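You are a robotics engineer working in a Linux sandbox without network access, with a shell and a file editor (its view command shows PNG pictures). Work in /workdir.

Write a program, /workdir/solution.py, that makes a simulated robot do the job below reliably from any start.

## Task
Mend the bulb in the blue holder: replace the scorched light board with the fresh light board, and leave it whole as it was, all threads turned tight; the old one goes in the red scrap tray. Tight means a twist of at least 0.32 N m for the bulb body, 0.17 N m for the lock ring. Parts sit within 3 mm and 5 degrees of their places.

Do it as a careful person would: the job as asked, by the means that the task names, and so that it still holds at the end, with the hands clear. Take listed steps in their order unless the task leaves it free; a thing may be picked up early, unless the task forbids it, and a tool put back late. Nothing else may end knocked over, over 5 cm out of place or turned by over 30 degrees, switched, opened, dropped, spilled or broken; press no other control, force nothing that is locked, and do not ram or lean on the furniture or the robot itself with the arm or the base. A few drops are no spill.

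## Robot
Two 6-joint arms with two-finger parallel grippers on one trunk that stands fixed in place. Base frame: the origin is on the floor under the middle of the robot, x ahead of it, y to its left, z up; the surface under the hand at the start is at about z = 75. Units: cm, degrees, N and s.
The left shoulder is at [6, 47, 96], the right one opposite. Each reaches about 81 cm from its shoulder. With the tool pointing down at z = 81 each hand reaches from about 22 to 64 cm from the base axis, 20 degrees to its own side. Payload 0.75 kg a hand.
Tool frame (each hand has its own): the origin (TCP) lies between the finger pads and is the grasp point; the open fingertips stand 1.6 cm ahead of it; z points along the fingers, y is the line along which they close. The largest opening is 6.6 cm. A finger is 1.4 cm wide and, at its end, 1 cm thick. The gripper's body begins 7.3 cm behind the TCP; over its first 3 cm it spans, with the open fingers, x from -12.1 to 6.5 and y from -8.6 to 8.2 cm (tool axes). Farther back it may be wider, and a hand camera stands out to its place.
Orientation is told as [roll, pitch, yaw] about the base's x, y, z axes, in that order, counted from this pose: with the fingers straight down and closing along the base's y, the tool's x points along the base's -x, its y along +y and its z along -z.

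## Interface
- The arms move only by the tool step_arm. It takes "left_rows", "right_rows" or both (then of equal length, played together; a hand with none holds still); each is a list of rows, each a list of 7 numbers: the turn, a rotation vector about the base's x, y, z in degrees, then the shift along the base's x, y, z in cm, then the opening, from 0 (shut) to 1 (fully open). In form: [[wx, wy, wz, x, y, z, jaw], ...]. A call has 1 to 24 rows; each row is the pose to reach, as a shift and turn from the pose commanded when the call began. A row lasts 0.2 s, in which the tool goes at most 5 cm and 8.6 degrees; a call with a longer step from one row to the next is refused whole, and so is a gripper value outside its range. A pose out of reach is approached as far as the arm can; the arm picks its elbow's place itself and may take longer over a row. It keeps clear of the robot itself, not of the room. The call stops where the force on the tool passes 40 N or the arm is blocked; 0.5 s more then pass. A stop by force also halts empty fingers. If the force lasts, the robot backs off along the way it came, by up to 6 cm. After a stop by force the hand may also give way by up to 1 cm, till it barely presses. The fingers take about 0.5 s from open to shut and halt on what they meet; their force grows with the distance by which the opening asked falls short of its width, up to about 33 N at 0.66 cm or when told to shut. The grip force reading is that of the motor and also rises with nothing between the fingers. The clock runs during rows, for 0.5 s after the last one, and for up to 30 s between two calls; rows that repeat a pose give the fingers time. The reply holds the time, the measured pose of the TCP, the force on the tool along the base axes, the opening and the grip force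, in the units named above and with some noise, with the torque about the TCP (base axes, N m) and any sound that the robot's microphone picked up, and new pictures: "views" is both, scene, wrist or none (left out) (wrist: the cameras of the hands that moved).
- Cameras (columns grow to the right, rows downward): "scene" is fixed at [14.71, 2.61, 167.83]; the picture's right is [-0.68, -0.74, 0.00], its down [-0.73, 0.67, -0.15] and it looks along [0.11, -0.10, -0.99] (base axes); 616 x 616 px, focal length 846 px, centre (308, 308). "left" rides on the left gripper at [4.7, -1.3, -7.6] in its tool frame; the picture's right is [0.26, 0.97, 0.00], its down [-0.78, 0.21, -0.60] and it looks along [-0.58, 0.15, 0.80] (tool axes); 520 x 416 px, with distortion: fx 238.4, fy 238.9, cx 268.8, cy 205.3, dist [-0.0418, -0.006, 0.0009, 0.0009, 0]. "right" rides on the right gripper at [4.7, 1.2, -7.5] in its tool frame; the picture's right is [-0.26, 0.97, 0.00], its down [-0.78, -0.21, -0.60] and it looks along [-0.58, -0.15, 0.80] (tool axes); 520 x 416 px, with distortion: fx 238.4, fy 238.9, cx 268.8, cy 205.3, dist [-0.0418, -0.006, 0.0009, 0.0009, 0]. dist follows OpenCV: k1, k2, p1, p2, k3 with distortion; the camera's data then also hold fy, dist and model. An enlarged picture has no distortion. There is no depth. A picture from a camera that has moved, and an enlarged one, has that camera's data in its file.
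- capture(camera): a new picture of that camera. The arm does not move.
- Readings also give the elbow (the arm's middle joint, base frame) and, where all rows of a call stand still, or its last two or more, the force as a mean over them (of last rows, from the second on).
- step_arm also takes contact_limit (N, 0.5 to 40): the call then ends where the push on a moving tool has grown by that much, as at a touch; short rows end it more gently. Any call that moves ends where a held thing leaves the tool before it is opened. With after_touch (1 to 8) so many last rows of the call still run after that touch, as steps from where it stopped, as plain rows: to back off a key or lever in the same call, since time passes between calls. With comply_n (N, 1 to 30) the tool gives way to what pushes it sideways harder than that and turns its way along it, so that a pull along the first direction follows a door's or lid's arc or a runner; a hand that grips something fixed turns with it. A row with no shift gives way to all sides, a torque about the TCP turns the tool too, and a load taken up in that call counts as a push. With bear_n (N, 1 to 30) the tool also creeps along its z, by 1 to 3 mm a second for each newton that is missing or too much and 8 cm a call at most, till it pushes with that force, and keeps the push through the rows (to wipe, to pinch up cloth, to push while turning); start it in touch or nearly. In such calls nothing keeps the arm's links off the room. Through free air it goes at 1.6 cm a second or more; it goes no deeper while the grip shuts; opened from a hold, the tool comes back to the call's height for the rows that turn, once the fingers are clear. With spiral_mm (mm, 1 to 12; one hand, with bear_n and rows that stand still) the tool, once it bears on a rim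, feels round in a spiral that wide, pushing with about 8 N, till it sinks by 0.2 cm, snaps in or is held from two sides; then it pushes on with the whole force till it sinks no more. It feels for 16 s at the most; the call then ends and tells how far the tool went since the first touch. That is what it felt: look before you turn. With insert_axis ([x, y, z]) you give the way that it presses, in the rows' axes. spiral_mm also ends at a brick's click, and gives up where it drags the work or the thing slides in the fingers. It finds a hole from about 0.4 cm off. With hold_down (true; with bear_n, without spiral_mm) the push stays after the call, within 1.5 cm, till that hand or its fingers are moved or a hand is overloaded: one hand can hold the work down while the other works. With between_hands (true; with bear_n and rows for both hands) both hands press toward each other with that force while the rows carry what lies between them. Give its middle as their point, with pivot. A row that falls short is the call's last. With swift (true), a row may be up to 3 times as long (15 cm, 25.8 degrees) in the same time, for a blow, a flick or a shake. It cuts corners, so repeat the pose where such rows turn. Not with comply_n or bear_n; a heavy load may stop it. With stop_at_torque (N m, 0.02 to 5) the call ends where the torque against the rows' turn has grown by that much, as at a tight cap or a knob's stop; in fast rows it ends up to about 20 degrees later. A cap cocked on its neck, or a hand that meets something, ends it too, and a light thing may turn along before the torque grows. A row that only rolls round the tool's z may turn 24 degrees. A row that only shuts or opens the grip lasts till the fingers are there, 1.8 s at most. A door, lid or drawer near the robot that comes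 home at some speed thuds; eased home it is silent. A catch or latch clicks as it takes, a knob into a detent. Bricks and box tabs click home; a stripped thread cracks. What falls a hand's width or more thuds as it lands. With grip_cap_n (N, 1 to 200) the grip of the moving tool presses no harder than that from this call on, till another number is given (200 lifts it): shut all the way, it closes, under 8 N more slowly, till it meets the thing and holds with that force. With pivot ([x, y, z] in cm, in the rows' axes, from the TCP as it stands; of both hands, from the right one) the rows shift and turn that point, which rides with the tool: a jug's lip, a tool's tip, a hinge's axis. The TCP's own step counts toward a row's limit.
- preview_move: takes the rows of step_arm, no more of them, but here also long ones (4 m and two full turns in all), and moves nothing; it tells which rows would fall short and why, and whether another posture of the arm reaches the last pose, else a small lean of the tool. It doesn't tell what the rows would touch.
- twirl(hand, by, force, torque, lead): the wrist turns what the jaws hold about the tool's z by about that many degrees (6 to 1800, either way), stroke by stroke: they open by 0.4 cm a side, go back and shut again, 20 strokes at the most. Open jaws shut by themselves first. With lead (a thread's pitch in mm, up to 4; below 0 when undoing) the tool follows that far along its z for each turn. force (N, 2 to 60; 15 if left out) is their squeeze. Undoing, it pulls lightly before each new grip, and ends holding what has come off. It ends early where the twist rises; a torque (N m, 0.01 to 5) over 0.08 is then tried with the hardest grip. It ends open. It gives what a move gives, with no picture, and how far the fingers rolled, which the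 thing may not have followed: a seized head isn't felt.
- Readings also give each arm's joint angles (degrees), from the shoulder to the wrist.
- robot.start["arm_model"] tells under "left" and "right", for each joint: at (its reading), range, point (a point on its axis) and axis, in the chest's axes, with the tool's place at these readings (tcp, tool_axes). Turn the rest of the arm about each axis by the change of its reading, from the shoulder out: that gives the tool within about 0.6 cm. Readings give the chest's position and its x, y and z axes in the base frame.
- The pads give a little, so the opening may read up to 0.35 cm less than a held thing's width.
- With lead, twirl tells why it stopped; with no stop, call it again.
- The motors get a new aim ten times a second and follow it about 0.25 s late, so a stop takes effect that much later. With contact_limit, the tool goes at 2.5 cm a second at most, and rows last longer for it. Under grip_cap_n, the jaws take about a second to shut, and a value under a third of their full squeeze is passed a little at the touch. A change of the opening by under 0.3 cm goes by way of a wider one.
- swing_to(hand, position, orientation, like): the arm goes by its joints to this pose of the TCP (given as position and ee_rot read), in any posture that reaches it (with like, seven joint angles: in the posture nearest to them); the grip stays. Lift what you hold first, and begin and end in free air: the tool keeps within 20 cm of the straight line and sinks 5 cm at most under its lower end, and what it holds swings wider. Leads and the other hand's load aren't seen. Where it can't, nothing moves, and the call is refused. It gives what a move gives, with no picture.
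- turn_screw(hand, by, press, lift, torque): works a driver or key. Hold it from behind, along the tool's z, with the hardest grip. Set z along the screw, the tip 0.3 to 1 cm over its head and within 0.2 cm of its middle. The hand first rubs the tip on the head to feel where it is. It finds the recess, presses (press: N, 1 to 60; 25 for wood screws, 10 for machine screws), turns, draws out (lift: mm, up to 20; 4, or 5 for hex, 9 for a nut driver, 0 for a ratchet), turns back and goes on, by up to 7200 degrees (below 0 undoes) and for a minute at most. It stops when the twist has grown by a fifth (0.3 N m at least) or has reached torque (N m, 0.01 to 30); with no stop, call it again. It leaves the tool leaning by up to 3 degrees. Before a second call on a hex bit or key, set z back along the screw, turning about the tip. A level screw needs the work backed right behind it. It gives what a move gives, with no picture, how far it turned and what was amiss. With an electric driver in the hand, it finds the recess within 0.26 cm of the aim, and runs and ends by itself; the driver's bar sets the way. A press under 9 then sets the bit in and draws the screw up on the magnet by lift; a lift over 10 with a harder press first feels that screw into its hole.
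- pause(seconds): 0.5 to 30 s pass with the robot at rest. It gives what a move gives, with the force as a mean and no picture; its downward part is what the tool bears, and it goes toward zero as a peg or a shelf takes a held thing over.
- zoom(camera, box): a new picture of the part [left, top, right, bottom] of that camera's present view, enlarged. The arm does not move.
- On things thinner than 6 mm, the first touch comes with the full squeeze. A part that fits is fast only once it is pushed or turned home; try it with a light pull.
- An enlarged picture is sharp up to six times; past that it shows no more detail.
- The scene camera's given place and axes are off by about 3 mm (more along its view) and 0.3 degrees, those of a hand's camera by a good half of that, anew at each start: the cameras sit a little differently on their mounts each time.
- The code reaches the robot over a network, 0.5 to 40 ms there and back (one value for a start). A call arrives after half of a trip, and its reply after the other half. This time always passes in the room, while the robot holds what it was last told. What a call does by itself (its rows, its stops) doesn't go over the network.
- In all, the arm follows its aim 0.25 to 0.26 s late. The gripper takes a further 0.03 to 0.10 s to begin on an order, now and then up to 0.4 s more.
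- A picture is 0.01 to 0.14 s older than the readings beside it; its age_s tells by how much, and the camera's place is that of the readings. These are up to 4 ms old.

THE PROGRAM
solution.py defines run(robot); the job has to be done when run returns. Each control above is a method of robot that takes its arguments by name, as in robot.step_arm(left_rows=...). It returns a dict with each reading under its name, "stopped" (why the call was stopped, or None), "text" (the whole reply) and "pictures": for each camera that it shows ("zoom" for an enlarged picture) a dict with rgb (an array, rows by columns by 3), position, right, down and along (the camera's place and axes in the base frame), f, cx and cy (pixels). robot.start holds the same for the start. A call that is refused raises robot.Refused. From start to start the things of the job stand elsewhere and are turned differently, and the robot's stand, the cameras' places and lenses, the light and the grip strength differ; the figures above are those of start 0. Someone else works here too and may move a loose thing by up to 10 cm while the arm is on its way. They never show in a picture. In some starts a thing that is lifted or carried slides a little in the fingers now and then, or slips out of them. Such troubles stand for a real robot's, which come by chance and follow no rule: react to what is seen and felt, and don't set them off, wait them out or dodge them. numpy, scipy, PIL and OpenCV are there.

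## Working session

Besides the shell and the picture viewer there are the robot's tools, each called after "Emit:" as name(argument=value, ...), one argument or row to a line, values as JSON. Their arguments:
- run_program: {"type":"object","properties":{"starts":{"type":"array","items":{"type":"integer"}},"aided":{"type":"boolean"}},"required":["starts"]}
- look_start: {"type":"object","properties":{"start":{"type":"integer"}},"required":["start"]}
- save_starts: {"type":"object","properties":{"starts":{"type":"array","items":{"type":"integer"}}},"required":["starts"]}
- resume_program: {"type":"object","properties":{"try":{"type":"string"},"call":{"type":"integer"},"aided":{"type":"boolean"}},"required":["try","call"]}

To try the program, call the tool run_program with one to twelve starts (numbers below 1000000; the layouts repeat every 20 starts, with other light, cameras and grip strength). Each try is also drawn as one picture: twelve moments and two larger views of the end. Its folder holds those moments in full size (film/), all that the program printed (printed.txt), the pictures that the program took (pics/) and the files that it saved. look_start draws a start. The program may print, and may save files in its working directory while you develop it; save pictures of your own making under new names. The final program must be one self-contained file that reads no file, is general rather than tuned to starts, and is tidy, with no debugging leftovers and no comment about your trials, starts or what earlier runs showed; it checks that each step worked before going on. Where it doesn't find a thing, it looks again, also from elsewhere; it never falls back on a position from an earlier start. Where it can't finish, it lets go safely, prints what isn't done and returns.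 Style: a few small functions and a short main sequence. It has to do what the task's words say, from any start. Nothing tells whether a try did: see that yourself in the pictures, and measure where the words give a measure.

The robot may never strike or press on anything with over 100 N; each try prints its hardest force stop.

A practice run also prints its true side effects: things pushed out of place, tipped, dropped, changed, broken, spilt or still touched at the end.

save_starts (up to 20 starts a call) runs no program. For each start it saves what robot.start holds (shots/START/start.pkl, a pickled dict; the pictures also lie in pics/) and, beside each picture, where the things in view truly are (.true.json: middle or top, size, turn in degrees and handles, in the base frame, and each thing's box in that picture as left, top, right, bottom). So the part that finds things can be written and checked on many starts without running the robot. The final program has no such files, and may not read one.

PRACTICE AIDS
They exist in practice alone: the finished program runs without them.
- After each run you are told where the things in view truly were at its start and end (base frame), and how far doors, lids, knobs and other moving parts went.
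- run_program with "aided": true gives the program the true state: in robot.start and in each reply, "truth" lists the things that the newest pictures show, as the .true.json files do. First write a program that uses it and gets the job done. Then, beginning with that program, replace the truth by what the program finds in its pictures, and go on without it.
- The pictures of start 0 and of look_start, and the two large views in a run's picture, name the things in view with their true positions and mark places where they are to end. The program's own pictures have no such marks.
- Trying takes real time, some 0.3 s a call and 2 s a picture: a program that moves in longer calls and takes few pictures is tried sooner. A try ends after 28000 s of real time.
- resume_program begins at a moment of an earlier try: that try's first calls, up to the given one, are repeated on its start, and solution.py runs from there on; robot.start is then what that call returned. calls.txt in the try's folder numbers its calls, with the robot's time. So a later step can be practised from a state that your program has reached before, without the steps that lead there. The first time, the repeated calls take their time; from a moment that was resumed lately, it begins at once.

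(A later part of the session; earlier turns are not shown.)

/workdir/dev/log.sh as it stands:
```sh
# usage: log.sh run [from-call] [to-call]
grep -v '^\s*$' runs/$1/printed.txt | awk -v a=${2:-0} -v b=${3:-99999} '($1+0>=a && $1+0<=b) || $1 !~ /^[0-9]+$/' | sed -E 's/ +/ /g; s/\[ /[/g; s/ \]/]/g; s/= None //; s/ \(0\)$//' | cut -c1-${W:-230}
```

```bash
cd /workdir; W=260 sh dev/log.sh 026_start6 0 400 | head -150; cat runs/026_start6/calls.txt | tail -3
```

```text
 0 0 > find_holder 
 10 8 < find_holder [46.03 -4.54 84.4] t0.0 yaw -0.2
 10 8 > search fresh board
 13 8 < locate fresh board = [45.47 -20.48 75.35] t0.3 [0.94 1.] TRUE [45.5 -20.4 75.02] t0 y-33.0
 13 8 < search = [45.47 -20.48 75.35] t0.3 
 13 8 > search scrap tray
 16 8 < locate scrap tray = [44.1 11.45 75.33] t0.9 [0.87] TRUE [43.9 11.6 75.] t0 y-75.0
 16 8 < search = [44.1 11.45 75.33] t0.9 
 16 8 > calibrate left
 18 16 cal fit [0.01 -0. -0.03 -0.01 0.08 0.09] [0.7 0.32 0.8]
 20 17 cal fit [0.06 0.01 0.07 0.06 -0.1 0.05] [0.75 0.33 0.81]
 23 20 cal fit [0.24 0.4 -0.18 0.36 1.08 0.06] [1. 0. 0.98]
 26 23 cal fit [-0.01 0.03 0.04 -0.33 -0.73 -0.12] [0.79 0.22 0.97]
 32 29 < calibrate = True error [-0.07 -0.33 0.38 -1.65 0.1 -1.58] mount [-0.03 0.16 -0.04 0.06 0.46 -0.05]
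 32 29 > calibrate right
 50 52 < calibrate = True error [-0.11 0.49 -0.1 0.39 -1.93 -2.75] mount [-0.24 0.14 0.16 -0.01 0.09 0.]
 50 52 > feel_height right
 56 60 settle 0.15 (-10 -0 91|0.5) (4 24 51|1.2) (-10 -13 -23|0.7)
 76 75 creep [89.35 10 0.15] False 1.22:0 1.00:0 0.98:1 0.72:1 0.60:1 0.47:1 0.41:2 0.26:1 0.26:2 0.26:3 0.26:3 0.26:4 0.26:4 0.25:6 0.25:6 0.25:6 0.25:8 0.25:6 0.24:9 0.23:12 | tool [45.92 -4.4 90.23] t5.6 tw4 F[3.8 3.6 12.] Mz0.00 w0.00 
 77 76 < feel_height error [-0.11 0.49 -0.08 0.39 -1.93 -2.75]
 77 76 > take_off right dome
 82 80 < realign right [-0. 0.08 0.05 0.03 0.09 -0.11] [1. 0.98] err [-0.11 0.4 -0.08]
 89 86 settle 0.08 (-18 -2 -12|0.5) (-3 16 10|0.3) (-5 6 31|0.2) (-2 -11 -34|0.3) (7 -11 -6|0.4) (14 -1 -7|0.2) (7 -2 8|0.2)
 90 87 < take_hold right = True tool [46.01 -4.57 86.19] t0.3 tw3 F[0.6 0.3 3.9] Mz-0.03 w5.81 TRUE [46. -4.5 84.5] t0 y-90.0
 94 90 HEARD pop
 99 94 creep [86.89 25 0.15] True 6.19:2 6.20:-1 6.20:-2 6.58:-2 6.59:-2 6.59:0 6.59:-1 6.62:-2 7.13:-0 | tool [46. -4.59 87.13] t0.1 tw3 F[-5.8 -5.2 -0.5] Mz0.00 w5.81 TRUE [46. -4.5 85.4] t0 y-90.0
100 95 > park right [right]
100 95 < free_spot [right] = [39.03 -13.04 75.] room 4.7 stretch [-33.9]
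103 100 > set_down right [39.03 -13.04 75.] 185.79
104 100 < check_load right = True held [0.01 0. -0.22 -0.21 2.41 -0.] [0.84] -> [39.21 -13.01 80.78] t2.0 TRUE [39.2 -13. 80.7] t1 y50.0
109 106 creep [76.03] False 6.76:8 6.72:9 6.70:14 | tool [38.68 -13.47 76.7] t2.8 tw146 F[-7.3 -7.9 14.1] Mz-0.02 w5.81 TRUE [38.6 -13.5 75.] t0 y50.0
111 108 < set_down = True 
111 108 > take_off right lock ring
117 117 < realign right [-0.05 -0.05 0.02 0.01 -0.03 -0.05] [1. 0.99] err [-0.06 0.45 -0.08]
120 120 < take_hold right = True tool [46.07 -4.54 86.44] t0.1 tw-156 F[5.8 6.3 -0.8] Mz0.01 w5.09 TRUE [46. -4.5 84.2] t0 y-90.0
121 122 roll -20 tool [46.07 -4.55 86.45] t0.2 tw-138 F[11.9 12.6 -2.] Mz-0.18 w5.09 aimtilt 2.5 TRUE [46. -4.5 84.2] t0 y-72.0 (0) 
122 126 roll -300 tool [46.02 -4.55 86.6] t0.4 tw163 F[7.9 8.2 -6.5] Mz-0.02 w5.09 aimtilt 2.4 TRUE [46. -4.5 84.3] t0 y-131.0 (0) 
127 134 settle 0.08 (3 3 40|0.5) (8 8 11|0.5) (-10 -2 7|0.2)
128 136 < take_hold right = True tool [46.09 -4.49 86.48] t0.7 tw-156 F[11.4 13.6 -0.4] Mz-0.02 w5.07 TRUE [46. -4.5 84.3] t0 y-131.0
129 137 roll -20 tool [46.08 -4.48 86.51] t0.6 tw-137 F[-11.2 -9.7 -6.6] Mz-0.04 w5.07 aimtilt 2.8 TRUE [46. -4.5 84.3] t0 y-111.0 (0) 
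130 142 roll -300 tool [46.09 -4.49 86.67] t0.6 tw163 F[-7.1 -6.6 -4.1] Mz-0.05 w5.07 aimtilt 2.8 TRUE [46. -4.5 84.4] t0 y-171.0 (0) 
138 151 settle 0.08 (-10 6 86|0.6) (7 1 19|0.4) (-6 -20 -22|0.4) (13 5 24|0.2) (13 5 9|0.6) (4 -3 4|0.1)
139 153 < take_hold right = True tool [46.03 -4.58 86.68] t0.9 tw-156 F[12.8 13.2 -0.7] Mz0.02 w5.00 TRUE [46. -4.5 84.4] t0 y-171.0
140 154 roll -20 tool [46.04 -4.59 86.69] t1.2 tw-137 F[10.1 10.9 -0.4] Mz-0.04 w5.00 aimtilt 2.3 TRUE [46. -4.5 84.4] t0 y-152.0 (0) 
141 159 roll -300 tool [46.21 -4.5 87.49] t1.6 tw163 F[6.7 6.3 0.7] Mz-0.01 w5.00 aimtilt 1.8 TRUE [46.2 -4.4 85.3] t2 y149.0 (0) 
148 164 creep [88.19 10 0.15] True 7.73:1 7.68:-2 7.69:-3 7.72:-3 7.87:-3 8.10:-4 8.39:-1 | tool [46.19 -4.54 88.39] t1.4 tw163 F[7.7 9. -0.6] Mz0.05 w5.00 TRUE [46.2 -4.5 86.1] t2 y149.0
149 165 > park right [right]
149 165 < free_spot [right] = [37.03 -20.54 75.] room 4.5 stretch [-52.8]
153 172 > set_down right [37.03 -20.54 75.] 30.45
154 172 < check_load right = True held [-0.01 0. 0.05 0.33 0.96 -0.] [0.52 0.63] -> [36.8 -20.68 80.67] t1.7 TRUE [36.8 -20.8 80.6] t1 y-26.0
161 179 creep [76.65] False 7.47:3 7.26:2 7.24:6 7.22:10 7.16:16 | tool [37.15 -20.56 77.16] t1.3 tw-5 F[-3.9 -3.4 15.6] Mz0.09 w5.00 TRUE [37.1 -20.7 75.] t0 y-26.0
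163 183 < set_down = True 
163 183 > take_off right scorched board
168 189 < realign right [0.06 0.03 0.03 0.01 0.05 -0.03] [1. 0.99] err [-0.12 0.43 -0.08]
170 192 grip moved [-0.04 -0.06 -0.2 -0.29 0.27 -0.11] lag [-1.15 1. 1. -1.71 -1. 1.44]
170 192 < take_hold right = True tool [45.96 -4.6 85.85] t0.3 tw4 F[-9.8 -9.4 0.4] Mz0.01 w1.13 TRUE [46. -4.5 83.92] t0 y-90.0
171 193 HEARD pop
178 198 creep [86.55 25 0.15] True 5.89:-0 5.89:1 5.90:-0 6.06:-3 6.08:-3 6.23:-3 6.41:-2 6.68:0 | tool [45.9 -4.71 86.68] t0.4 tw4 F[4.2 3.8 0.3] Mz-0.03 w1.13 TRUE [45.9 -4.6 84.82] t1 y-90.0
179 200 > scrap 
179 200 > park right [left right]
179 200 < free_spot [left right] = [37.53 1.96 75.] room 4.5 stretch [-12.5, -3.2]
182 204 > set_down right [37.53 1.96 75.] 137.21
183 204 < check_load right = True held [-0.11 -0.02 -0.33 0.29 0.68 0.] [1. 0.94] -> [37.73 1.94 80.33] t0.6 TRUE [37.7 2. 80.22] t0 y1.0
191 213 creep [76.22] False 7.18:4 7.05:2 6.92:6 6.91:8 6.91:10 6.90:14 | tool [37.85 1.7 76.9] t0.3 tw84 F[2.1 1.8 13.8] Mz-0.04 w1.13 TRUE [37.7 1.8 75.02] t0 y0.0
193 215 < set_down = True 
193 215 > fetch left scorched board
201 231 < locate scorched board = [37.61 1.65 75.24] t0.7 [0.9 1.] TRUE [37.5 1.5 75.02] t0 y0.0
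203 232 < locate scorched board = [37.62 1.64 75.21] t0.8 [0.83 1.] TRUE [37.5 1.5 75.02] t0 y0.0
208 238 creep [77.36] True 7.49:3 7.23:3 | tool [37.58 1.8 77.23] t0.1 tw-118 F[0. 1. 2.6] Mz-0.01 w2.79 
209 239 grip moved [-0.02 0.02 -0.24 -0.09 -0.11 0.1] lag [-0.96 1. 0.97 0.56 -0.85 0.84]
210 241 < fetch = True 
214 244 < locate scrap tray = [43.94 11.58 75.14] t0.8 [0.9] TRUE [43.9 11.6 75.] t0 y-75.0
214 244 > set_down left [43.94 11.58 75.40] -173.02
215 244 < check_load left = True held [0.01 0.01 -0.42 -0.44 1.3 0.] [0.77 1.] -> [43.87 11.35 85.54] t1.7 TRUE [43.8 11.4 85.22] t1 y2.0
223 253 creep [76.53] False 7.50:3 7.47:6 7.47:6 7.45:8 7.44:9 7.42:14 | tool [44.6 11.15 77.42] t1.1 tw-128 F[-7.4 6.1 13.5] Mz0.02 w1.15 TRUE [44.6 11.1 75.42] t0 y3.0
225 256 < set_down = True 
226 256 < locate scorched board = [44.42 11.77 75.61] t0.4 [0.96 0.99] TRUE [44.5 11.8 75.42] t0 y3.0
226 256 > press_in fresh board 0.80
226 256 > fetch right fresh board
232 268 < locate fresh board = [45.41 -20.29 75.01] t0.5 [0.88 1.] TRUE [45.5 -20.4 75.02] t0 y-33.0
234 269 < locate fresh board = [45.45 -20.27 74.99] t0.4 [0.94 1.] TRUE [45.5 -20.4 75.02] t0 y-33.0
238 273 creep [77.14] True 7.47:2 7.07:2 | tool [45.23 -20.26 77.07] t0.1 tw4 F[2. 0.2 2.4] Mz-0.04 w2.83 
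239 275 grip moved [-0.11 -0.03 -0.21 -0.14 0.39 0.09] lag [1. 1. 0.55 -0.8 -1. -1.12]
240 276 < fetch = True 
243 280 < check_load right = True held [-0.3 -0.03 -0.3 0.11 1.23 -0.] [0.5 0.97] -> [46.19 -4.72 86.24] t0.4 TRUE [46.1 -4.7 86.22] t1 y-28.0
244 280 < realign right [-0.04 -0.02 0.04 0. 0.1 -0.07] [1. 0.98] err [-0.08 0.45 -0.08]
247 282 < check_load right = True held [-0.32 -0.04 -0.23 0.6 0.32 0.01] [1. 0.94] -> [46.11 -4.48 85.99] t1.4 TRUE [45.9 -4.5 86.02] t2 y-27.0
248 282 < realign right [0.07 0.01 0.05 0.01 0.09 -0.13] [1. 0.99] err [-0.15 0.44 -0.08]
266 296 creep [85.54 16 0.15 snap] False 6.69:-0 6.65:-0 6.67:-0 6.68:-1 6.68:0 6.50:0 6.49:0 6.47:1 6.47:1 6.26:4 6.25:5 6.25:6 6.23:6 6.22:7 6.22:8 6.22:8 | tool [46.01 -4.54 86.22] t2.3 tw4 F[6.9 6.6 7.6] Mz0.01 w1.13 TRUE [46.2 -4.3 84.32] t3 y-28.0
270 298 < check_load right = True held [-0.32 -0.04 -0.24 0.92 0.37 0.01] [0.95 0.97] -> [45.97 -4.54 86.37] t0.4 TRUE [45.9 -4.6 86.42] t1 y-28.0
271 298 < realign right [-0.01 -0. 0.04 0.01 0.1 -0.11] [1. 0.98] err [-0.14 0.44 -0.08]
273 299 < check_load right = True held [-0.32 -0.03 -0.24 0.97 0.29 0.01] [0.95 0.98] -> [45.91 -4.5 85.83] t0.2 TRUE [45.8 -4.5 85.82] t1 y-28.0
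274 299 < realign right [0.09 -0.02 0.04 -0.02 0.04 -0.04] [1. 0.98] err [-0.23 0.46 -0.08]
292 313 creep [85.40 16 0.15 snap] False 6.70:-0 6.72:-2 6.75:-2 6.77:-1 6.78:-1 6.62:0 6.62:-0 6.64:1 6.36:1 6.27:5 6.26:5 6.25:6 6.22:6 6.22:8 6.21:7 6.22:4 | tool [45.95 -4.51 86.22] t2.2 tw4 F[-4.8 -3.9 4.4] Mz-0.02 w1.13 TRUE [46.2 -4.3 84.32] t3 y-28.0
296 316 < check_load right = True held [-0.33 -0.04 -0.24 1.19 -0.08 0.01] [0.95 0.94] -> [46.07 -4.55 86.8] t0.9 TRUE [46.1 -4.6 86.82] t2 y-29.0
297 316 < realign right [-0.11 0.06 -0.04 0.01 0.09 -0.01] [1. 0.98] err [-0.12 0.4 -0.08]
300 318 < check_load right = True held [-0.33 -0.04 -0.24 1.26 -0.13 0.01] [0.95 0.98] -> [45.94 -4.49 86.18] t0.7 TRUE [45.8 -4.5 86.22] t2 y-29.0
301 318 < realign right [0. 0. 0.04 0.02 0.1 0.09] [1. 0.99] err [-0.12 0.4 -0.08]
306 323 settle 0.06 (-18 -3 -31|0.6) (-11 4 -11|0.3) (5 9 31|0.6) (3 -5 20|0.3) (-3 -8 -6|0.3)
313 328 HEARD snap
313 328 creep [85.52 16 0.15 snap] False 6.72:-0 6.63:0 6.63:-1 6.35:-1 6.17:-1 6.18:-1 5.90:-0 | tool [45.82 -4.78 85.9] t1.3 tw4 F[13.6 14.1 -0.3] Mz0.01 w1.13 TRUE [46. -4.5 84.02] t2 y-29.0
318 332 < realign right [-0. -0.08 -0.01 -0. 0.09 -0.04] [1. 0.98] err [-0.12 0.47 -0.08]
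319 332 < on_bulb right = [46.01 -4.55 83.99] t0.2 fit [-0.02 -0.01 0.04 -0.12 0.11 0.] [0.76 0.89] TRUE [46. -4.5 83.92] t0 y-29.0
319 332 > screw_on 
319 332 > fetch right lock ring
322 336 < locate lock ring = [37.07 -20.5 74.92] t0.5 [0.59 0.61] TRUE [37.1 -20.7 75.] t0 y-26.0
324 337 < locate lock ring = [37.12 -20.51 74.91] t0.8 [0.58 0.67] TRUE [37.1 -20.7 75.] t0 y-26.0
329 342 settle 0.1 (11 6 8|0.3) (6 11 9|0.4) (-16 10 0|0.5) (14 12 -4|0.5) (12 6 -5|0.3)
332 345 creep [77.11] True 7.28:2 7.04:3 | tool [37.16 -20.42 77.04] t0.0 tw-5 F[-2.7 -0.8 3.2] Mz0.03 w6.60 
334 348 < fetch = True 
338 354 < check_load right = True held [0.27 0.04 -0.04 0.05 -0.37 0.] [0.51 0.35] -> [45.85 -4.3 87.9] t2.0 TRUE [45.9 -4.2 87.] t2 y141.0
339 354 < realign right [-0.08 -0.02 -0.02 -0. 0.03 -0.1] [1. 0.98] err [-0.04 0.49 -0.08]
341 355 < check_load right = True held [0.33 0.06 -0.12 -0.53 0.44 -0.] [0.56 0.19] -> [46.14 -4.5 86.2] t1.5 TRUE [46.1 -4.5 85.2] t3 y141.0
342 355 < realign right [0.04 0.15 0.16 0.04 -0.05 -0.11] [1. 0.99] err [-0.08 0.34 -0.08]
343 357 STOP stopped in row 2 (right hand): the held thing left the tool; the commanded pose is now the meas
344 358 HEARD pop
345 359 HEARD snap
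348 361 STOP stopped in row 1 (right hand): the force on the tool passed its limit at 40 N (the readings are
355 367 STOP stopped in row 1 (right hand): the force on the tool passed its limit at 48 N (the readings are
358 370 settle 0.06 (19 -29 -53|0.3) (-27 -6 -138|1.6) (-20 -12 -78|0.8) (-18 -11 -76|1.0) (-20 -11 -77|0.7) (-20 -11 -77|0.6) (-21 -30 -116|1.7) (1 -9 -76|0.7) (-3 -14 -76|0.2) (-2 -10 -75|1.0) (-5 -12 -76|0.5) (-6 -13 -74|0.6) (-2 -12 -77|0.5) (-4 -13 -77|0.
358 370 > search lock ring
364 377 < locate lock ring [38.08 -13.83 75.07] t0.3 [0. 0.23] TRUE [46. -4.5 84.5] t0 y145.0
365 377 < locate lock ring [56.32 -12.47 75.28] t1.4 [0.06 0.23] TRUE [46. -4.5 84.5] t0 y145.0 (-1)
366 377 < locate lock ring = [44.56 11.72 74.43] t0.9 [0.09 0.62] TRUE [46. -4.5 84.5] t0 y145.0 (-2)
366 377 < search = [44.56 11.72 74.43] t0.9 
366 377 > fetch left lock ring
370 384 < locate lock ring = [44.53 11.82 74.42] t0.6 [0.1 0.72] TRUE [46. -4.5 84.5] t0 y145.0 (-6)
372 385 < locate lock ring = [44.59 11.82 74.4] t0.7 [0.15 0.66] TRUE [46. -4.5 84.5] t0 y145.0 (-8)
377 390 creep [76.60] False 7.26:11 7.27:10 7.28:13 | tool [44.98 11.5 77.28] t0.9 tw22 F[-5. 2.7 13.1] Mz0.08 w6.57 
377 390 < fetch = False 
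377 390 > search lock ring
382 395 < locate lock ring [38.08 -13.82 75.1] t0.3 [0. 0.22] TRUE [46. -4.5 84.5] t0 y145.0
383 395 < locate lock ring [56.32 -12.48 75.23] t1.4 [0.05 0.23] TRUE [46. -4.5 84.5] t0 y145.0 (-1)
384 395 < locate lock ring = [44.78 11.56 74.41] t1.0 [0.09 0.63] TRUE [46. -4.5 84.5] t0 y145.0 (-2)
384 395 < search = [44.78 11.56 74.41] t1.0 
384 395 > fetch left lock ring
387 401 < locate lock ring = [44.75 11.64 74.45] t0.8 [0.1 0.66] TRUE [46. -4.5 84.5] t0 y145.0 (-5)
389 402 < locate lock ring = [44.82 11.63 74.42] t0.6 [0.15 0.66] TRUE [46. -4.5 84.5] t0 y145.0 (-7)
398 409 settle 0.1 (3 5 -37|0.3) (-12 14 -33|0.6) (-20 18 -28|0.7) (-23 19 -25|0.7) (-23 18 -23|0.7) (-24 16 -24|0.8) (-23 15 -24|0.9) (-22 13 -24|0.9) (-17 9 -24|0.8)
399 411 STOP stopped in row 5 (left hand): the force on the tool changed by as much as was asked; the comman
Stopped: the lock ring can't be picked up. Not done: screw the ring tight; press the dome on.
609 593.4 s step_arm
610 595.3 s step_arm
611 599.1 s step_arm
```

```bash
cd /workdir; awk '$1>=334 && $1<=350' runs/026_start6/trace.txt | sed -E 's/ +/ /g; s/\[ /[/g; s/ \]/]/g'; python3 dev/show.py 026_start6 338 341; cat dev/show.py
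```

```text
334 r shift 4 step [0.56 0.25 4.53 0.57 -1.3 0.19] tool [37.29 -20.5 80.29] q [39.31 26.73 104.49 0.89 50.48 5.2] lag [-1.93 -1. -1. -1. 1. -0.1] abs [-0.03 0.42 -2.01 -0.99 -2.01 2.81] F [-0.7 0.8 -4.9] w 5.01
335 r shift 4 step [-0.29 -0.25 9.86 -0.02 -0.01 -0.04] tool [37.26 -20.65 90.03] q [39.17 16.53 99.12 0.77 66.12 5.4] lag [-1.6 -1. -1. -1. 1. 1.31] abs [0.98 0.28 -1.87 -1.14 -2.12 3.11] F [-0.7 0.1 -4.1] w 5.01
336 r roll 8 step [0. 0. 0. -0.32 -2.13 155.32] tool [37.39 -20.62 90.28] q [39.17 16.49 98.66 0.59 66.51 -149.22] lag [-1. -1. -1. -1.13 1. -1.] abs [1.06 0.3 -0.49 -0.2 -4.5 -0.38] F [-0.2 -0.5 -3.8] w 5.01
337 r shift 8 step [8.03 16.14 -0.93 1.54 -0.2 11.52] tool [45.68 -4.39 89.9] q [46.11 54.83 32.21 1.51 92.8 -153.48] lag [1. 1. -1. 1. 1. -1.] abs [0.78 1.17 0.98 0.59 -6.15 -0.71] F [-8.6 -10.1 -2.] w 5.01
340 r shift 2 step [0.39 -0.53 -2.08 -1.32 0.45 -0.46] tool [45.98 -4.58 88.2] q [45.94 55.41 34.32 1.13 90.53 -153.8] lag [-1. 1. 1. -1. -1. -1.] abs [-1.07 1.91 -0.97 -0.75 -2.29 0.8] F [-4.1 -3.6 0.9] w 5.01
343 r shift 2 step [-0.16 0.43 -0.82 -0.51 0.57 -0.37] tool [45.72 -4.28 87.54] q [46.47 57.88 30.79 0.98 92.52 -152.82] lag [0. 1.41 1.11 0. 0. 0.] abs [0. 1.41 1.11 0. 0. 0.] F [1.2 1. 0.4] w 2.76
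344 r shift 1 step [0.52 -0.07 1.89 2.09 -1.47 0.2] tool [46.18 -4.51 88.39] q [45.91 55.97 32.89 1.19 90.81 -153.71] lag [-1. -1. 1.11 1. -1. -1.] abs [0.08 0.59 0. 1.06 1.08 0.61] F [3.3 2.9 -1.6] w 0.02
345 r shift 2 step [-0.55 0.06 -3.04 -2.38 2.33 -0.26] tool [46.11 -4.45 87.79] q [45.96 57.24 31.57 1.32 91.62 -153.42] lag [1. 1. -1. 1.06 1. 1.] abs [2.68 3.4 -2.1 0.5 3.58 2.72] F [-9.6 -10.6 9.] w 0.02
346 r shift 1 step [-0.21 -0.24 -1.17 -1.08 0.51 0.04] tool [46.09 -4.46 87.77] q [46.11 57.03 31.99 0.89 91.37 -153.21] lag [1.66 1. 1. -1. -1. 1.1] abs [2.43 4.11 0.33 0.9 1.68 1.99] F [3.6 2.2 20.] w 0.02
347 r shift 1 step [-0.21 -0.4 -2.79 -1.65 2.47 -0.12] tool [46.11 -4.46 87.78] q [46.02 57.6 30.88 1.1 92.16 -153.3] lag [-1. 1. 1. 1. -1.75 0.29] abs [0.66 7.45 -2.56 3.51 3.54 1.33] F [-9.9 -10.6 30.6] w 0.02
348 r shift 1 step [-0.45 0. -1.15 -0.65 0.77 0.38] tool [46.11 -4.46 87.78] q [45.96 57.71 30.67 1.29 92.36 -153.27] lag [0. 1.41 1.11 0. 0. 0.] abs [0. 1.41 1.11 0. 0. 0.] F [4.6 4.5 4.] w 0.02
349 r shift 1 step [-0.03 0.27 1.65 1.4 -1.46 0.38] tool [46.12 -4.27 88.17] q [46.13 56.55 32.17 1.13 90.89 -153.4] lag [1. -1. 1.11 0. -1. 0.] abs [0.43 -0.02 2.1 0.51 0.76 -0.25] F [13.2 12.7 0.4] w 0.02
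350 r shift 2 step [-0.25 -0.76 -3.2 -2.94 2.91 -0.32] tool [45.9 -4.48 87.77] q [46.11 56.69 32.67 1.22 91.28 -153.6] lag [-1. 1. 1. 0.51 1. -0.25] abs [-2.02 3.37 -1.04 0.26 4.99 0.72] F [5.1 6. 12.] w 0.02
import sys,pickle
exec(open('/workdir/final.py').read())
def mkview(L,e):
    png=next(x['png'] for x in L if x['n']==e['n'] and x['png'] is not None)
    rgb=cv2.imdecode(png,1); c=e['camera']
    v=View(dict(rgb=rgb,position=c[:3,3],right=c[:3,0],down=c[:3,1],along=c[:3,2],f=e['focal'][0],fy=e['focal'][1],cx=e['centre'][0],cy=e['centre'][1]))
    v.blind=np.unpackbits(e['blind'])[:rgb.shape[0]*rgb.shape[1]].reshape(rgb.shape[:2]); return v
def model_of(e):
    return {'dome':DOME.model,'lock ring':RING.model,'fresh board':BOARD,'scrap tray':TRAY.model,'bulb2':WHOLE_BULB[::2],'bulb3':WHOLE_BULB}.get(e['model']) or e.get('shapes')
def draw(v,model,frame,col=(255,0,0),im=None):
    im=v.rgb.copy() if im is None else im; hid=v.blind
    for sh,t in model:
        p,_=outline(v,frame,sh,hid); hid=hid|v.mask([place(frame,sh)])
        for x,y in v.project(place(frame,p))[::2]: cv2.circle(im,(int(x),int(y)),1,col,-1)
    return im
def sheet_of(ims,cols,out,h=416):
    ims=[cv2.resize(i,(int(h*1.25),h)) if i.shape[0]!=i.shape[1] else cv2.copyMakeBorder(cv2.resize(i,(h,h)),0,0,0,int(h*1.25)-h,0) for i in ims]
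    ims+=[ims[0]*0]*(-len(ims)%cols)
    cv2.imwrite(out,np.vstack([np.hstack(ims[i:i+cols]) for i in range(0,len(ims),cols)])[...,::-1])
if __name__=='__main__':
    L=pickle.load(open(f'/workdir/runs/{sys.argv[1]}/log.pkl','rb')); ims=[]
    for n in map(int,sys.argv[2:]):
        es=[e for e in L if e['n']==n]; v=mkview(L,es[0]); im=v.rgb.copy()
        for e in es: im=draw(mkview(L,e),model_of(e),e['fit'],im=im)
        cv2.putText(im,f"{n} {e['who']}",(5,20),0,.6,(0,255,0),2); ims.append(im)
    sheet_of(ims,min(3,len(ims)),'/workdir/pics/show.png')
```

View /workdir/pics/show.png

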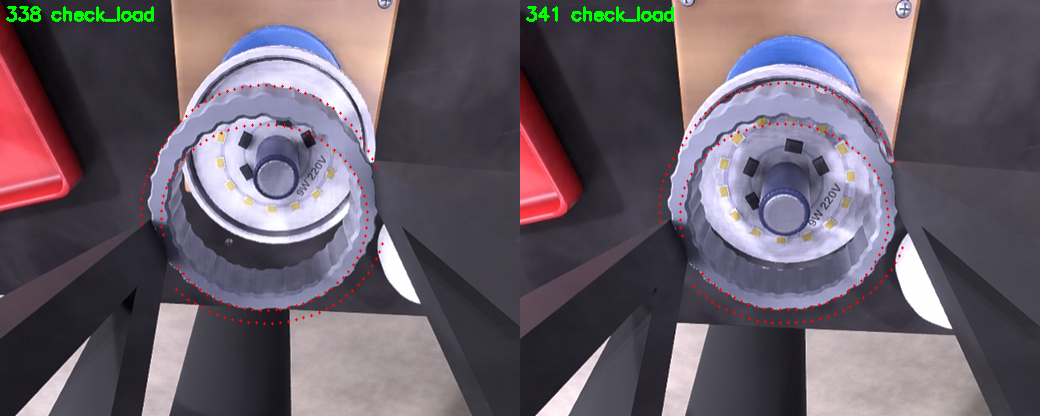

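```bash
cd /workdir; awk '$1>=243 && $1<=313' runs/026_start6/trace.txt | sed -E 's/ +/ /g; s/\[ /[/g; s/ \]/]/g; s/ r shift//; s/ lag \[[^]]*\]//' | cut -c1-200; ls runs/026_start6; ls dev old
```

```text
245 1 step [-0.07 0.2 1.39 1.49 -1.35 0.86] tool [45.96 -4.59 88.07] q [45.93 55.4 34.6 1.2 90.21 -3.81] abs [2.54 -0.81 3.13 -0.29 -4.74 1.09] F [13.3 14.7 -0.4] w 1.13
246 1 step [-0.13 -0.12 -0.23 -0.1 0.19 -0.21] tool [45.83 -4.72 87.9] q [45.93 54.45 36.78 1.2 88.9 -3.82] abs [2.41 -0.36 0.98 0.07 -1.84 2.05] F [13.2 13.1 -0.9] w 1.13
249 2 step [0.15 -0.3 -2.85 -1.78 2.42 -0.49] tool [45.64 -4.79 86.42] q [45.84 57.26 34.19 1.59 90.71 -3.7] abs [-0.36 1.11 0.44 0.79 -3.35 1.64] F [-9.8 -11.1 -0.6] w 1.13
250 1 step [0.23 0.13 1.81 1.65 -1.49 -0.05] tool [45.81 -4.76 86.74] q [45.7 56.31 35.4 1.71 89.52 -3.88] abs [-0.06 -0.47 0.98 0.55 -3.02 2.18] F [13.5 14.1 -0.2] w 1.13
251 1 step [0. 0. -0.15 -0. -0. -0.] tool [45.84 -4.82 86.69] q [45.64 56.12 35.86 1.71 89.25 -3.82] abs [0.39 -0.25 0.37 0.54 -3. 1.82] F [13.4 14.2 -0.4] w 1.13
252 1 step [0. 0. -0.15 -0. -0. -0.] tool [45.86 -4.81 86.65] q [45.63 56.06 36.05 1.71 88.99 -3.73] abs [0.44 -0.17 0.48 0.53 -3. 1.32] F [12.2 13.2 -0.5] w 1.13
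253 1 step [0. 0. -0.15 -0. -0. -0.] tool [45.87 -4.79 86.67] q [45.63 56.03 36.06 1.72 88.95 -3.73] abs [0.41 -0.1 1.09 0.51 -4.03 1.27] F [10.6 10.8 -0.3] w 1.13
254 1 step [0. 0. -0.15 -0. -0. -0.] tool [45.89 -4.78 86.68] q [45.63 56.02 36.07 1.72 88.89 -3.73] abs [0.45 -0.06 1.7 0.52 -4.99 1.25] F [8.6 9.4 -0.7] w 1.13
255 1 step [0. 0. -0.15 -0. -0. -0.] tool [45.9 -4.73 86.68] q [45.65 56. 36.09 1.73 88.68 -3.72] abs [0.3 -0.02 2.3 0.43 -5.23 1.19] F [8.3 9. 0.4] w 1.13
256 1 step [0. 0. -0.15 -0. -0. -0.] tool [45.91 -4.67 86.5] q [45.65 55.98 36.5 1.79 88.13 -3.68] abs [0.25 0.04 1.79 0.04 -3.83 0.92] F [9.4 10.8 0.] w 1.13
257 1 step [0. 0. -0.15 -0. -0. -0.] tool [45.92 -4.63 86.49] q [45.64 55.96 36.56 1.89 88. -3.69] abs [0.33 0.1 2.21 -0.58 -4.39 0.93] F [6.5 6.5 0.3] w 1.13
258 1 step [0. 0. -0.15 -0. -0. 0.] tool [45.97 -4.61 86.47] q [45.63 55.95 36.58 1.89 87.87 -3.7] abs [0.46 0.14 2.73 -0.57 -4.98 0.95] F [5.7 6.3 0.7] w 1.13
259 1 step [0. 0. -0.15 -0. -0. 0.] tool [46.02 -4.56 86.47] q [45.62 55.95 36.58 1.9 87.64 -3.7] abs [0.48 0.19 3.33 -0.61 -5.08 0.94] F [5.4 6.2 0.9] w 1.13
260 1 step [0. 0. -0.15 -0. -0. 0.] tool [45.97 -4.58 86.26] q [45.64 55.86 37.19 1.9 87.11 -3.7] abs [0.35 0.32 2.22 -0.64 -3.76 0.89] F [9.9 10.2 3.8] w 1.13
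261 1 step [0. 0. -0.15 -0. -0. 0.] tool [45.98 -4.57 86.25] q [45.64 55.81 37.3 1.9 87.01 -3.7] abs [0.34 0.42 2.46 -0.63 -4.44 0.86] F [11.8 11. 4.6] w 1.13
262 1 step [0. 0. -0.15 -0. -0. 0.] tool [45.99 -4.56 86.25] q [45.64 55.77 37.38 1.9 86.9 -3.71] abs [0.35 0.5 2.8 -0.65 -5.06 0.83] F [9.5 10.2 6.4] w 1.13
263 1 step [0. 0. -0.15 -0. -0. 0.] tool [45.99 -4.55 86.23] q [45.65 55.41 38.12 1.91 86.22 -3.72] abs [0.31 0.92 1.3 -0.7 -3.01 0.84] F [9. 9.8 5.7] w 1.13
264 1 step [0. 0. -0.15 -0. -0. 0.] tool [45.99 -4.54 86.22] q [45.65 55.28 38.38 1.92 85.99 -3.72] abs [0.28 1.11 1.04 -0.72 -3.02 0.81] F [8.2 9.2 7.2] w 1.13
265 1 step [0. 0. -0.15 -0. -0. 0.] tool [46. -4.53 86.22] q [45.65 55.28 38.4 1.92 85.94 -3.72] abs [0.28 1.17 1.46 -0.72 -3.84 0.77] F [8.2 9.1 8.5] w 1.13
266 1 step [0. 0. -0.15 -0. -0. 0.] tool [46.01 -4.54 86.22] q [45.64 55.23 38.49 1.92 85.83 -3.73] abs [0.36 1.28 1.69 -0.71 -4.44 0.77] F [6.9 6.6 7.6] w 1.13
267 3 step [0.08 0.08 2.34 0.5 -0.49 0.02] tool [45.89 -4.67 86.88] q [45.64 55.37 36.96 1.9 87.99 -3.69] abs [0.39 0.21 -1.58 -0.63 -0.81 0.97] F [-3.5 -2.8 -4.2] w 1.13
268 1 step [-0.07 -0.07 1.52 -0. -0. -0.] tool [45.72 -4.81 87.62] q [45.64 55.33 35.62 1.93 90.03 -3.65] abs [0.34 -0.06 -4.3 -0.85 1.94 1.21] F [1.5 0.8 -4.] w 1.13
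269 1 step [-0.27 -0.01 -1.69 -1.84 1.39 0.45] tool [45.73 -4.78 88.27] q [45.72 55.48 34.09 1.77 91.42 -3.69] abs [1.78 2.6 -5.98 -1.58 3.26 0.74] F [-1.5 -2.3 0.9] w 1.13
272 1 step [0.14 -0.09 -0.32 0.22 0.59 -0.21] tool [45.68 -4.74 87.74] q [45.76 56.47 33.19 1.89 91.91 -3.72] abs [-1.03 2.22 -5.07 1.28 1.99 0.26] F [-10.6 -10.5 -2.2] w 1.13
275 2 step [0.15 -0.12 -1.45 -0.04 0.25 -0.08] tool [45.92 -4.66 86.65] q [45.48 57.06 34.11 2.11 89.99 -4.08] abs [-0.78 2. -1.96 0.83 0.6 0.88] F [0.4 0.1 2.3] w 1.13
276 1 step [0.1 0.1 2.01 1.21 -1.27 -0.04] tool [45.77 -4.78 86.6] q [45.44 56.71 34.89 2.3 89.89 -4.11] abs [-0.28 0.01 -2.32 -0.73 0.64 1.29] F [13.5 12.9 0.1] w 1.13
277 1 step [0.03 0.03 -0.15 0.07 -0.07 -0.] tool [45.78 -4.79 86.7] q [45.43 56.42 35.27 2.3 89.67 -4.12] abs [-0.2 0.33 -2.68 -0.73 -0.09 1.29] F [9.4 9.5 -0.4] w 1.13
278 1 step [0. 0. -0.15 -0. -0. 0.] tool [45.79 -4.77 86.72] q [45.43 56.46 35.16 2.31 89.68 -4.12] abs [-0.23 0.3 -1.68 -0.76 -1.38 1.23] F [-2.3 -1.6 -2.4] w 1.13
279 1 step [0. 0. -0.15 -0. -0. 0.] tool [45.8 -4.77 86.75] q [45.42 56.42 35.18 2.3 89.68 -4.12] abs [-0.19 0.37 -1.06 -0.75 -2.65 1.19] F [0.8 0.6 -1.6] w 1.13
280 1 step [0. 0. -0.15 -0. -0. 0.] tool [45.79 -4.76 86.77] q [45.44 56.4 35.17 2.31 89.69 -4.11] abs [-0.27 0.41 -0.38 -0.77 -3.95 1.11] F [1.6 1.3 -1.] w 1.13
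281 1 step [0. 0. -0.15 -0. -0. 0.] tool [45.85 -4.72 86.78] q [45.44 56.38 35.19 2.27 89.41 -4.12] abs [-0.27 0.46 0.22 -0.51 -3.91 1.08] F [2.7 2.6 -1.] w 1.13
282 1 step [0. 0. -0.15 -0. -0. 0.] tool [45.91 -4.67 86.62] q [45.42 56.33 35.58 2.28 88.86 -4.09] abs [-0.18 0.54 -0.2 -0.58 -2.53 0.87] F [9.4 9.5 0.3] w 1.13
283 1 step [0. 0. -0.15 -0. -0. 0.] tool [45.93 -4.66 86.62] q [45.42 56.33 35.59 2.28 88.77 -4.09] abs [-0.13 0.58 0.38 -0.59 -3.31 0.85] F [6.3 5.7 -0.2] w 1.13
284 1 step [0. 0. -0.15 -0. -0. 0.] tool [45.98 -4.59 86.64] q [45.43 56.31 35.6 2.29 88.53 -4.09] abs [-0.2 0.63 0.96 -0.64 -3.34 0.79] F [6.3 5.8 0.9] w 1.13
285 1 step [0. 0. -0.15 -0. -0. 0.] tool [45.96 -4.63 86.36] q [45.42 56.28 36.19 2.28 88.01 -4.11] abs [-0.13 0.7 -0.07 -0.61 -2.1 0.82] F [8.5 9.2 0.7] w 1.13
286 1 step [0. 0. -0.15 -0. -0. 0.] tool [45.94 -4.62 86.27] q [45.43 56.11 36.69 2.29 87.59 -4.11] abs [-0.25 0.91 -0.88 -0.65 -1.28 0.77] F [9.7 11. 5.3] w 1.13
287 1 step [0. 0. -0.15 -0. -0. 0.] tool [45.94 -4.59 86.26] q [45.46 56.08 36.76 2.29 87.47 -4.1] abs [-0.46 0.98 -0.51 -0.61 -1.87 0.67] F [9.8 10.5 5.2] w 1.13
288 1 step [0. 0. -0.15 -0. -0. 0.] tool [45.95 -4.56 86.25] q [45.47 56.09 36.77 2.29 87.4 -4.09] abs [-0.54 1.02 0.04 -0.63 -2.7 0.59] F [8.5 8.9 6.2] w 1.13
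289 1 step [0. 0. -0.15 -0. -0. 0.] tool [45.95 -4.53 86.22] q [45.49 55.84 37.3 2.3 86.87 -4.1] abs [-0.65 1.31 -0.84 -0.7 -1.38 0.56] F [7.5 9.3 6.4] w 1.13
290 1 step [0. 0. -0.15 -0. -0. 0.] tool [45.95 -4.52 86.22] q [45.5 55.8 37.38 2.29 86.79 -4.14] abs [-0.74 1.4 -0.57 -0.66 -2.12 0.74] F [8.2 8.5 7.7] w 1.13
291 1 step [0. 0. -0.15 -0. -0. 0.] tool [45.94 -4.52 86.21] q [45.51 55.56 37.86 2.26 86.38 -4.09] abs [-0.82 1.7 -1.41 -0.47 -1.27 0.45] F [8.3 9.9 6.7] w 1.13
292 1 step [0. 0. -0.15 -0. -0. 0.] tool [45.95 -4.51 86.22] q [45.52 55.56 37.85 2.26 86.37 -4.14] abs [-0.87 1.76 -0.9 -0.41 -2.35 0.64] F [-4.8 -3.9 4.4] w 1.13
293 3 step [0.03 0.03 2.04 0.25 -0.25 0.02] tool [45.86 -4.64 87.05] q [45.45 55.8 35.79 2.35 88.89 -4.17] abs [-0.38 0.91 -2.79 -1.01 -0.18 1.27] F [-6.4 -5.4 -2.4] w 1.13
294 1 step [-0.02 -0.02 1.35 -0. -0. -0.01] tool [45.82 -4.68 88.09] q [45.45 55.97 33.48 2.34 91.29 -4.18] abs [-0.4 0.8 -3.83 -0.96 0.94 1.81] F [-4.5 -5.5 -3.4] w 1.13
295 1 step [-0.2 0.03 0.1 -0.56 0.11 0.06] tool [45.82 -4.8 88.71] q [45.47 56.04 32.17 2.06 92.79 -3.99] abs [1.36 1.03 -2.36 -1.25 -1.65 2.] F [-5.9 -6.1 -2.8] w 1.13
298 1 step [-0.26 0.11 -1.22 -0.09 0.87 -0.05] tool [45.81 -4.64 88.16] q [45.69 55.86 33.57 2.12 91.28 -3.81] abs [0.3 1.64 -1.99 1.86 -0.56 1.57] F [5. 4.9 2.2] w 1.13
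299 1 step [0.27 -0.22 0.15 -0.08 0.2 -0.29] tool [45.71 -4.75 88.09] q [45.56 55.92 33.59 2.5 91.69 -3.91] abs [-1.43 2.11 -5.73 0.09 2.22 1.92] F [-4.6 -4. -0.1] w 1.13
302 2 step [0.28 0. -1.44 -0.57 -0.18 -0.05] tool [45.99 -4.74 86.97] q [45.4 57.28 33.1 2.4 91.02 -3.81] abs [-0.37 2.17 -4.43 -2.64 0.14 1.3] F [-8.4 -7.5 -1.3] w 1.13
303 1 step [-0.51 -0. -0.61 -0.84 0.72 0.48] tool [45.92 -4.81 86.77] q [45.48 57.34 33.37 2.19 91. -3.82] abs [1.8 2.24 -2.64 -1.77 0.54 0.89] F [3. 2.8 2.2] w 1.13
304 1 step [-0.08 0.03 -0.08 -0.06 0.18 0.12] tool [45.76 -4.86 86.35] q [45.59 57.93 33.02 2.07 91.51 -3.8] abs [1.3 1.76 -1.88 -0.46 -1.33 0.43] F [-10.8 -11.1 -1.5] w 1.13
305 1 step [0.34 0.01 1.86 1.7 -1.26 -0.25] tool [45.78 -4.72 86.46] q [45.6 57.93 32.81 2.28 91.41 -3.8] abs [-1.12 -0.75 2.19 0.01 -5.05 -0.16] F [6.6 6.5 -1.9] w 1.13
306 1 step [0.02 -0.05 0.15 0.18 -0.13 0.05] tool [45.84 -4.69 86.72] q [45.58 57.31 33.5 2.29 90.79 -3.92] abs [-1.37 -0.58 1.92 0.17 -3.75 -0.14] F [13.3 14.2 -1.2] w 1.13
307 1 step [0. 0. -0.15 -0. -0. -0.] tool [45.82 -4.71 86.72] q [45.58 57.21 33.7 2.29 90.7 -3.92] abs [-1.37 -0.46 2.04 0.17 -4.58 -0.18] F [13.2 14.3 -0.4] w 1.13
308 1 step [0. 0. -0.15 -0. -0. -0.] tool [45.83 -4.72 86.63] q [45.57 57.04 34.21 2.28 90.31 -3.93] abs [-1.3 -0.26 1.32 0.2 -3.98 -0.17] F [10.7 9.8 0.1] w 1.13
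309 1 step [0. 0. -0.15 -0. -0. -0.] tool [45.88 -4.67 86.63] q [45.56 56.99 34.29 2.3 90. -3.9] abs [-1.23 -0.19 1.75 0.1 -3.79 -0.41] F [13.7 12.6 -0.9] w 1.13
310 1 step [0.01 0.01 -0.15 0.02 -0.02 -0.] tool [45.86 -4.7 86.35] q [45.56 56.91 34.98 2.29 89.48 -4.01] abs [-1.21 -0.09 0.53 0.14 -2.71 0.1] F [10.3 9.8 -1.2] w 1.13
311 1 step [0. 0. -0.15 -0. -0. -0.] tool [45.84 -4.72 86.17] q [45.56 56.88 35.39 2.29 89.11 -4.01] abs [-1.22 -0.03 0.04 0.15 -2.19 0.08] F [12.7 12.4 -0.9] w 1.13
312 1 step [0. 0. -0.15 -0. -0. -0.] tool [45.84 -4.72 86.18] q [45.56 56.88 35.39 2.29 89.11 -4.01] abs [-1.22 0. 0.68 0.15 -3.44 0.03] F [8.7 8.7 -0.9] w 1.13
313 1 step [0. 0. -0.15 -0. -0. -0.] tool [45.82 -4.78 85.9] q [45.52 56.75 36.17 2.31 88.49 -4.] abs [-0.93 0.16 -0.85 0.06 -1.72 -0.1] F [13.6 14.1 -0.3] w 1.13
calls.txt
film
film.png
log.pkl
pics
printed.txt
solution.py
trace.txt
dev:
a1.py
a2.py
a3.py
a4.py
a5.py
a6.py
a7.py
align.py
arm0.py
b1.py
b2.py
b3.py
b4.py
b5.py
common.py
dbg.py
dv.py
e1.py
e10.py
e11.py
e12.py
e13.py
e2.py
e3.py
e4.py
e5.py
e6.py
e7.py
e8.py
e9.py
ed.py
hooks.py
kin.py
kinconst.py
last.sh
lib0.py
log.sh
m.png
m2.png
mk.sh
mont.py
ov.py
ov0.png
ov1.png
ov2.png
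ov3.png
plot.py
reach.py
sag.py
show.py
start0const.py
vis0.py

old:
p1_geom.py
p2_const.py
p3_vision.py
p4_arm.py
```

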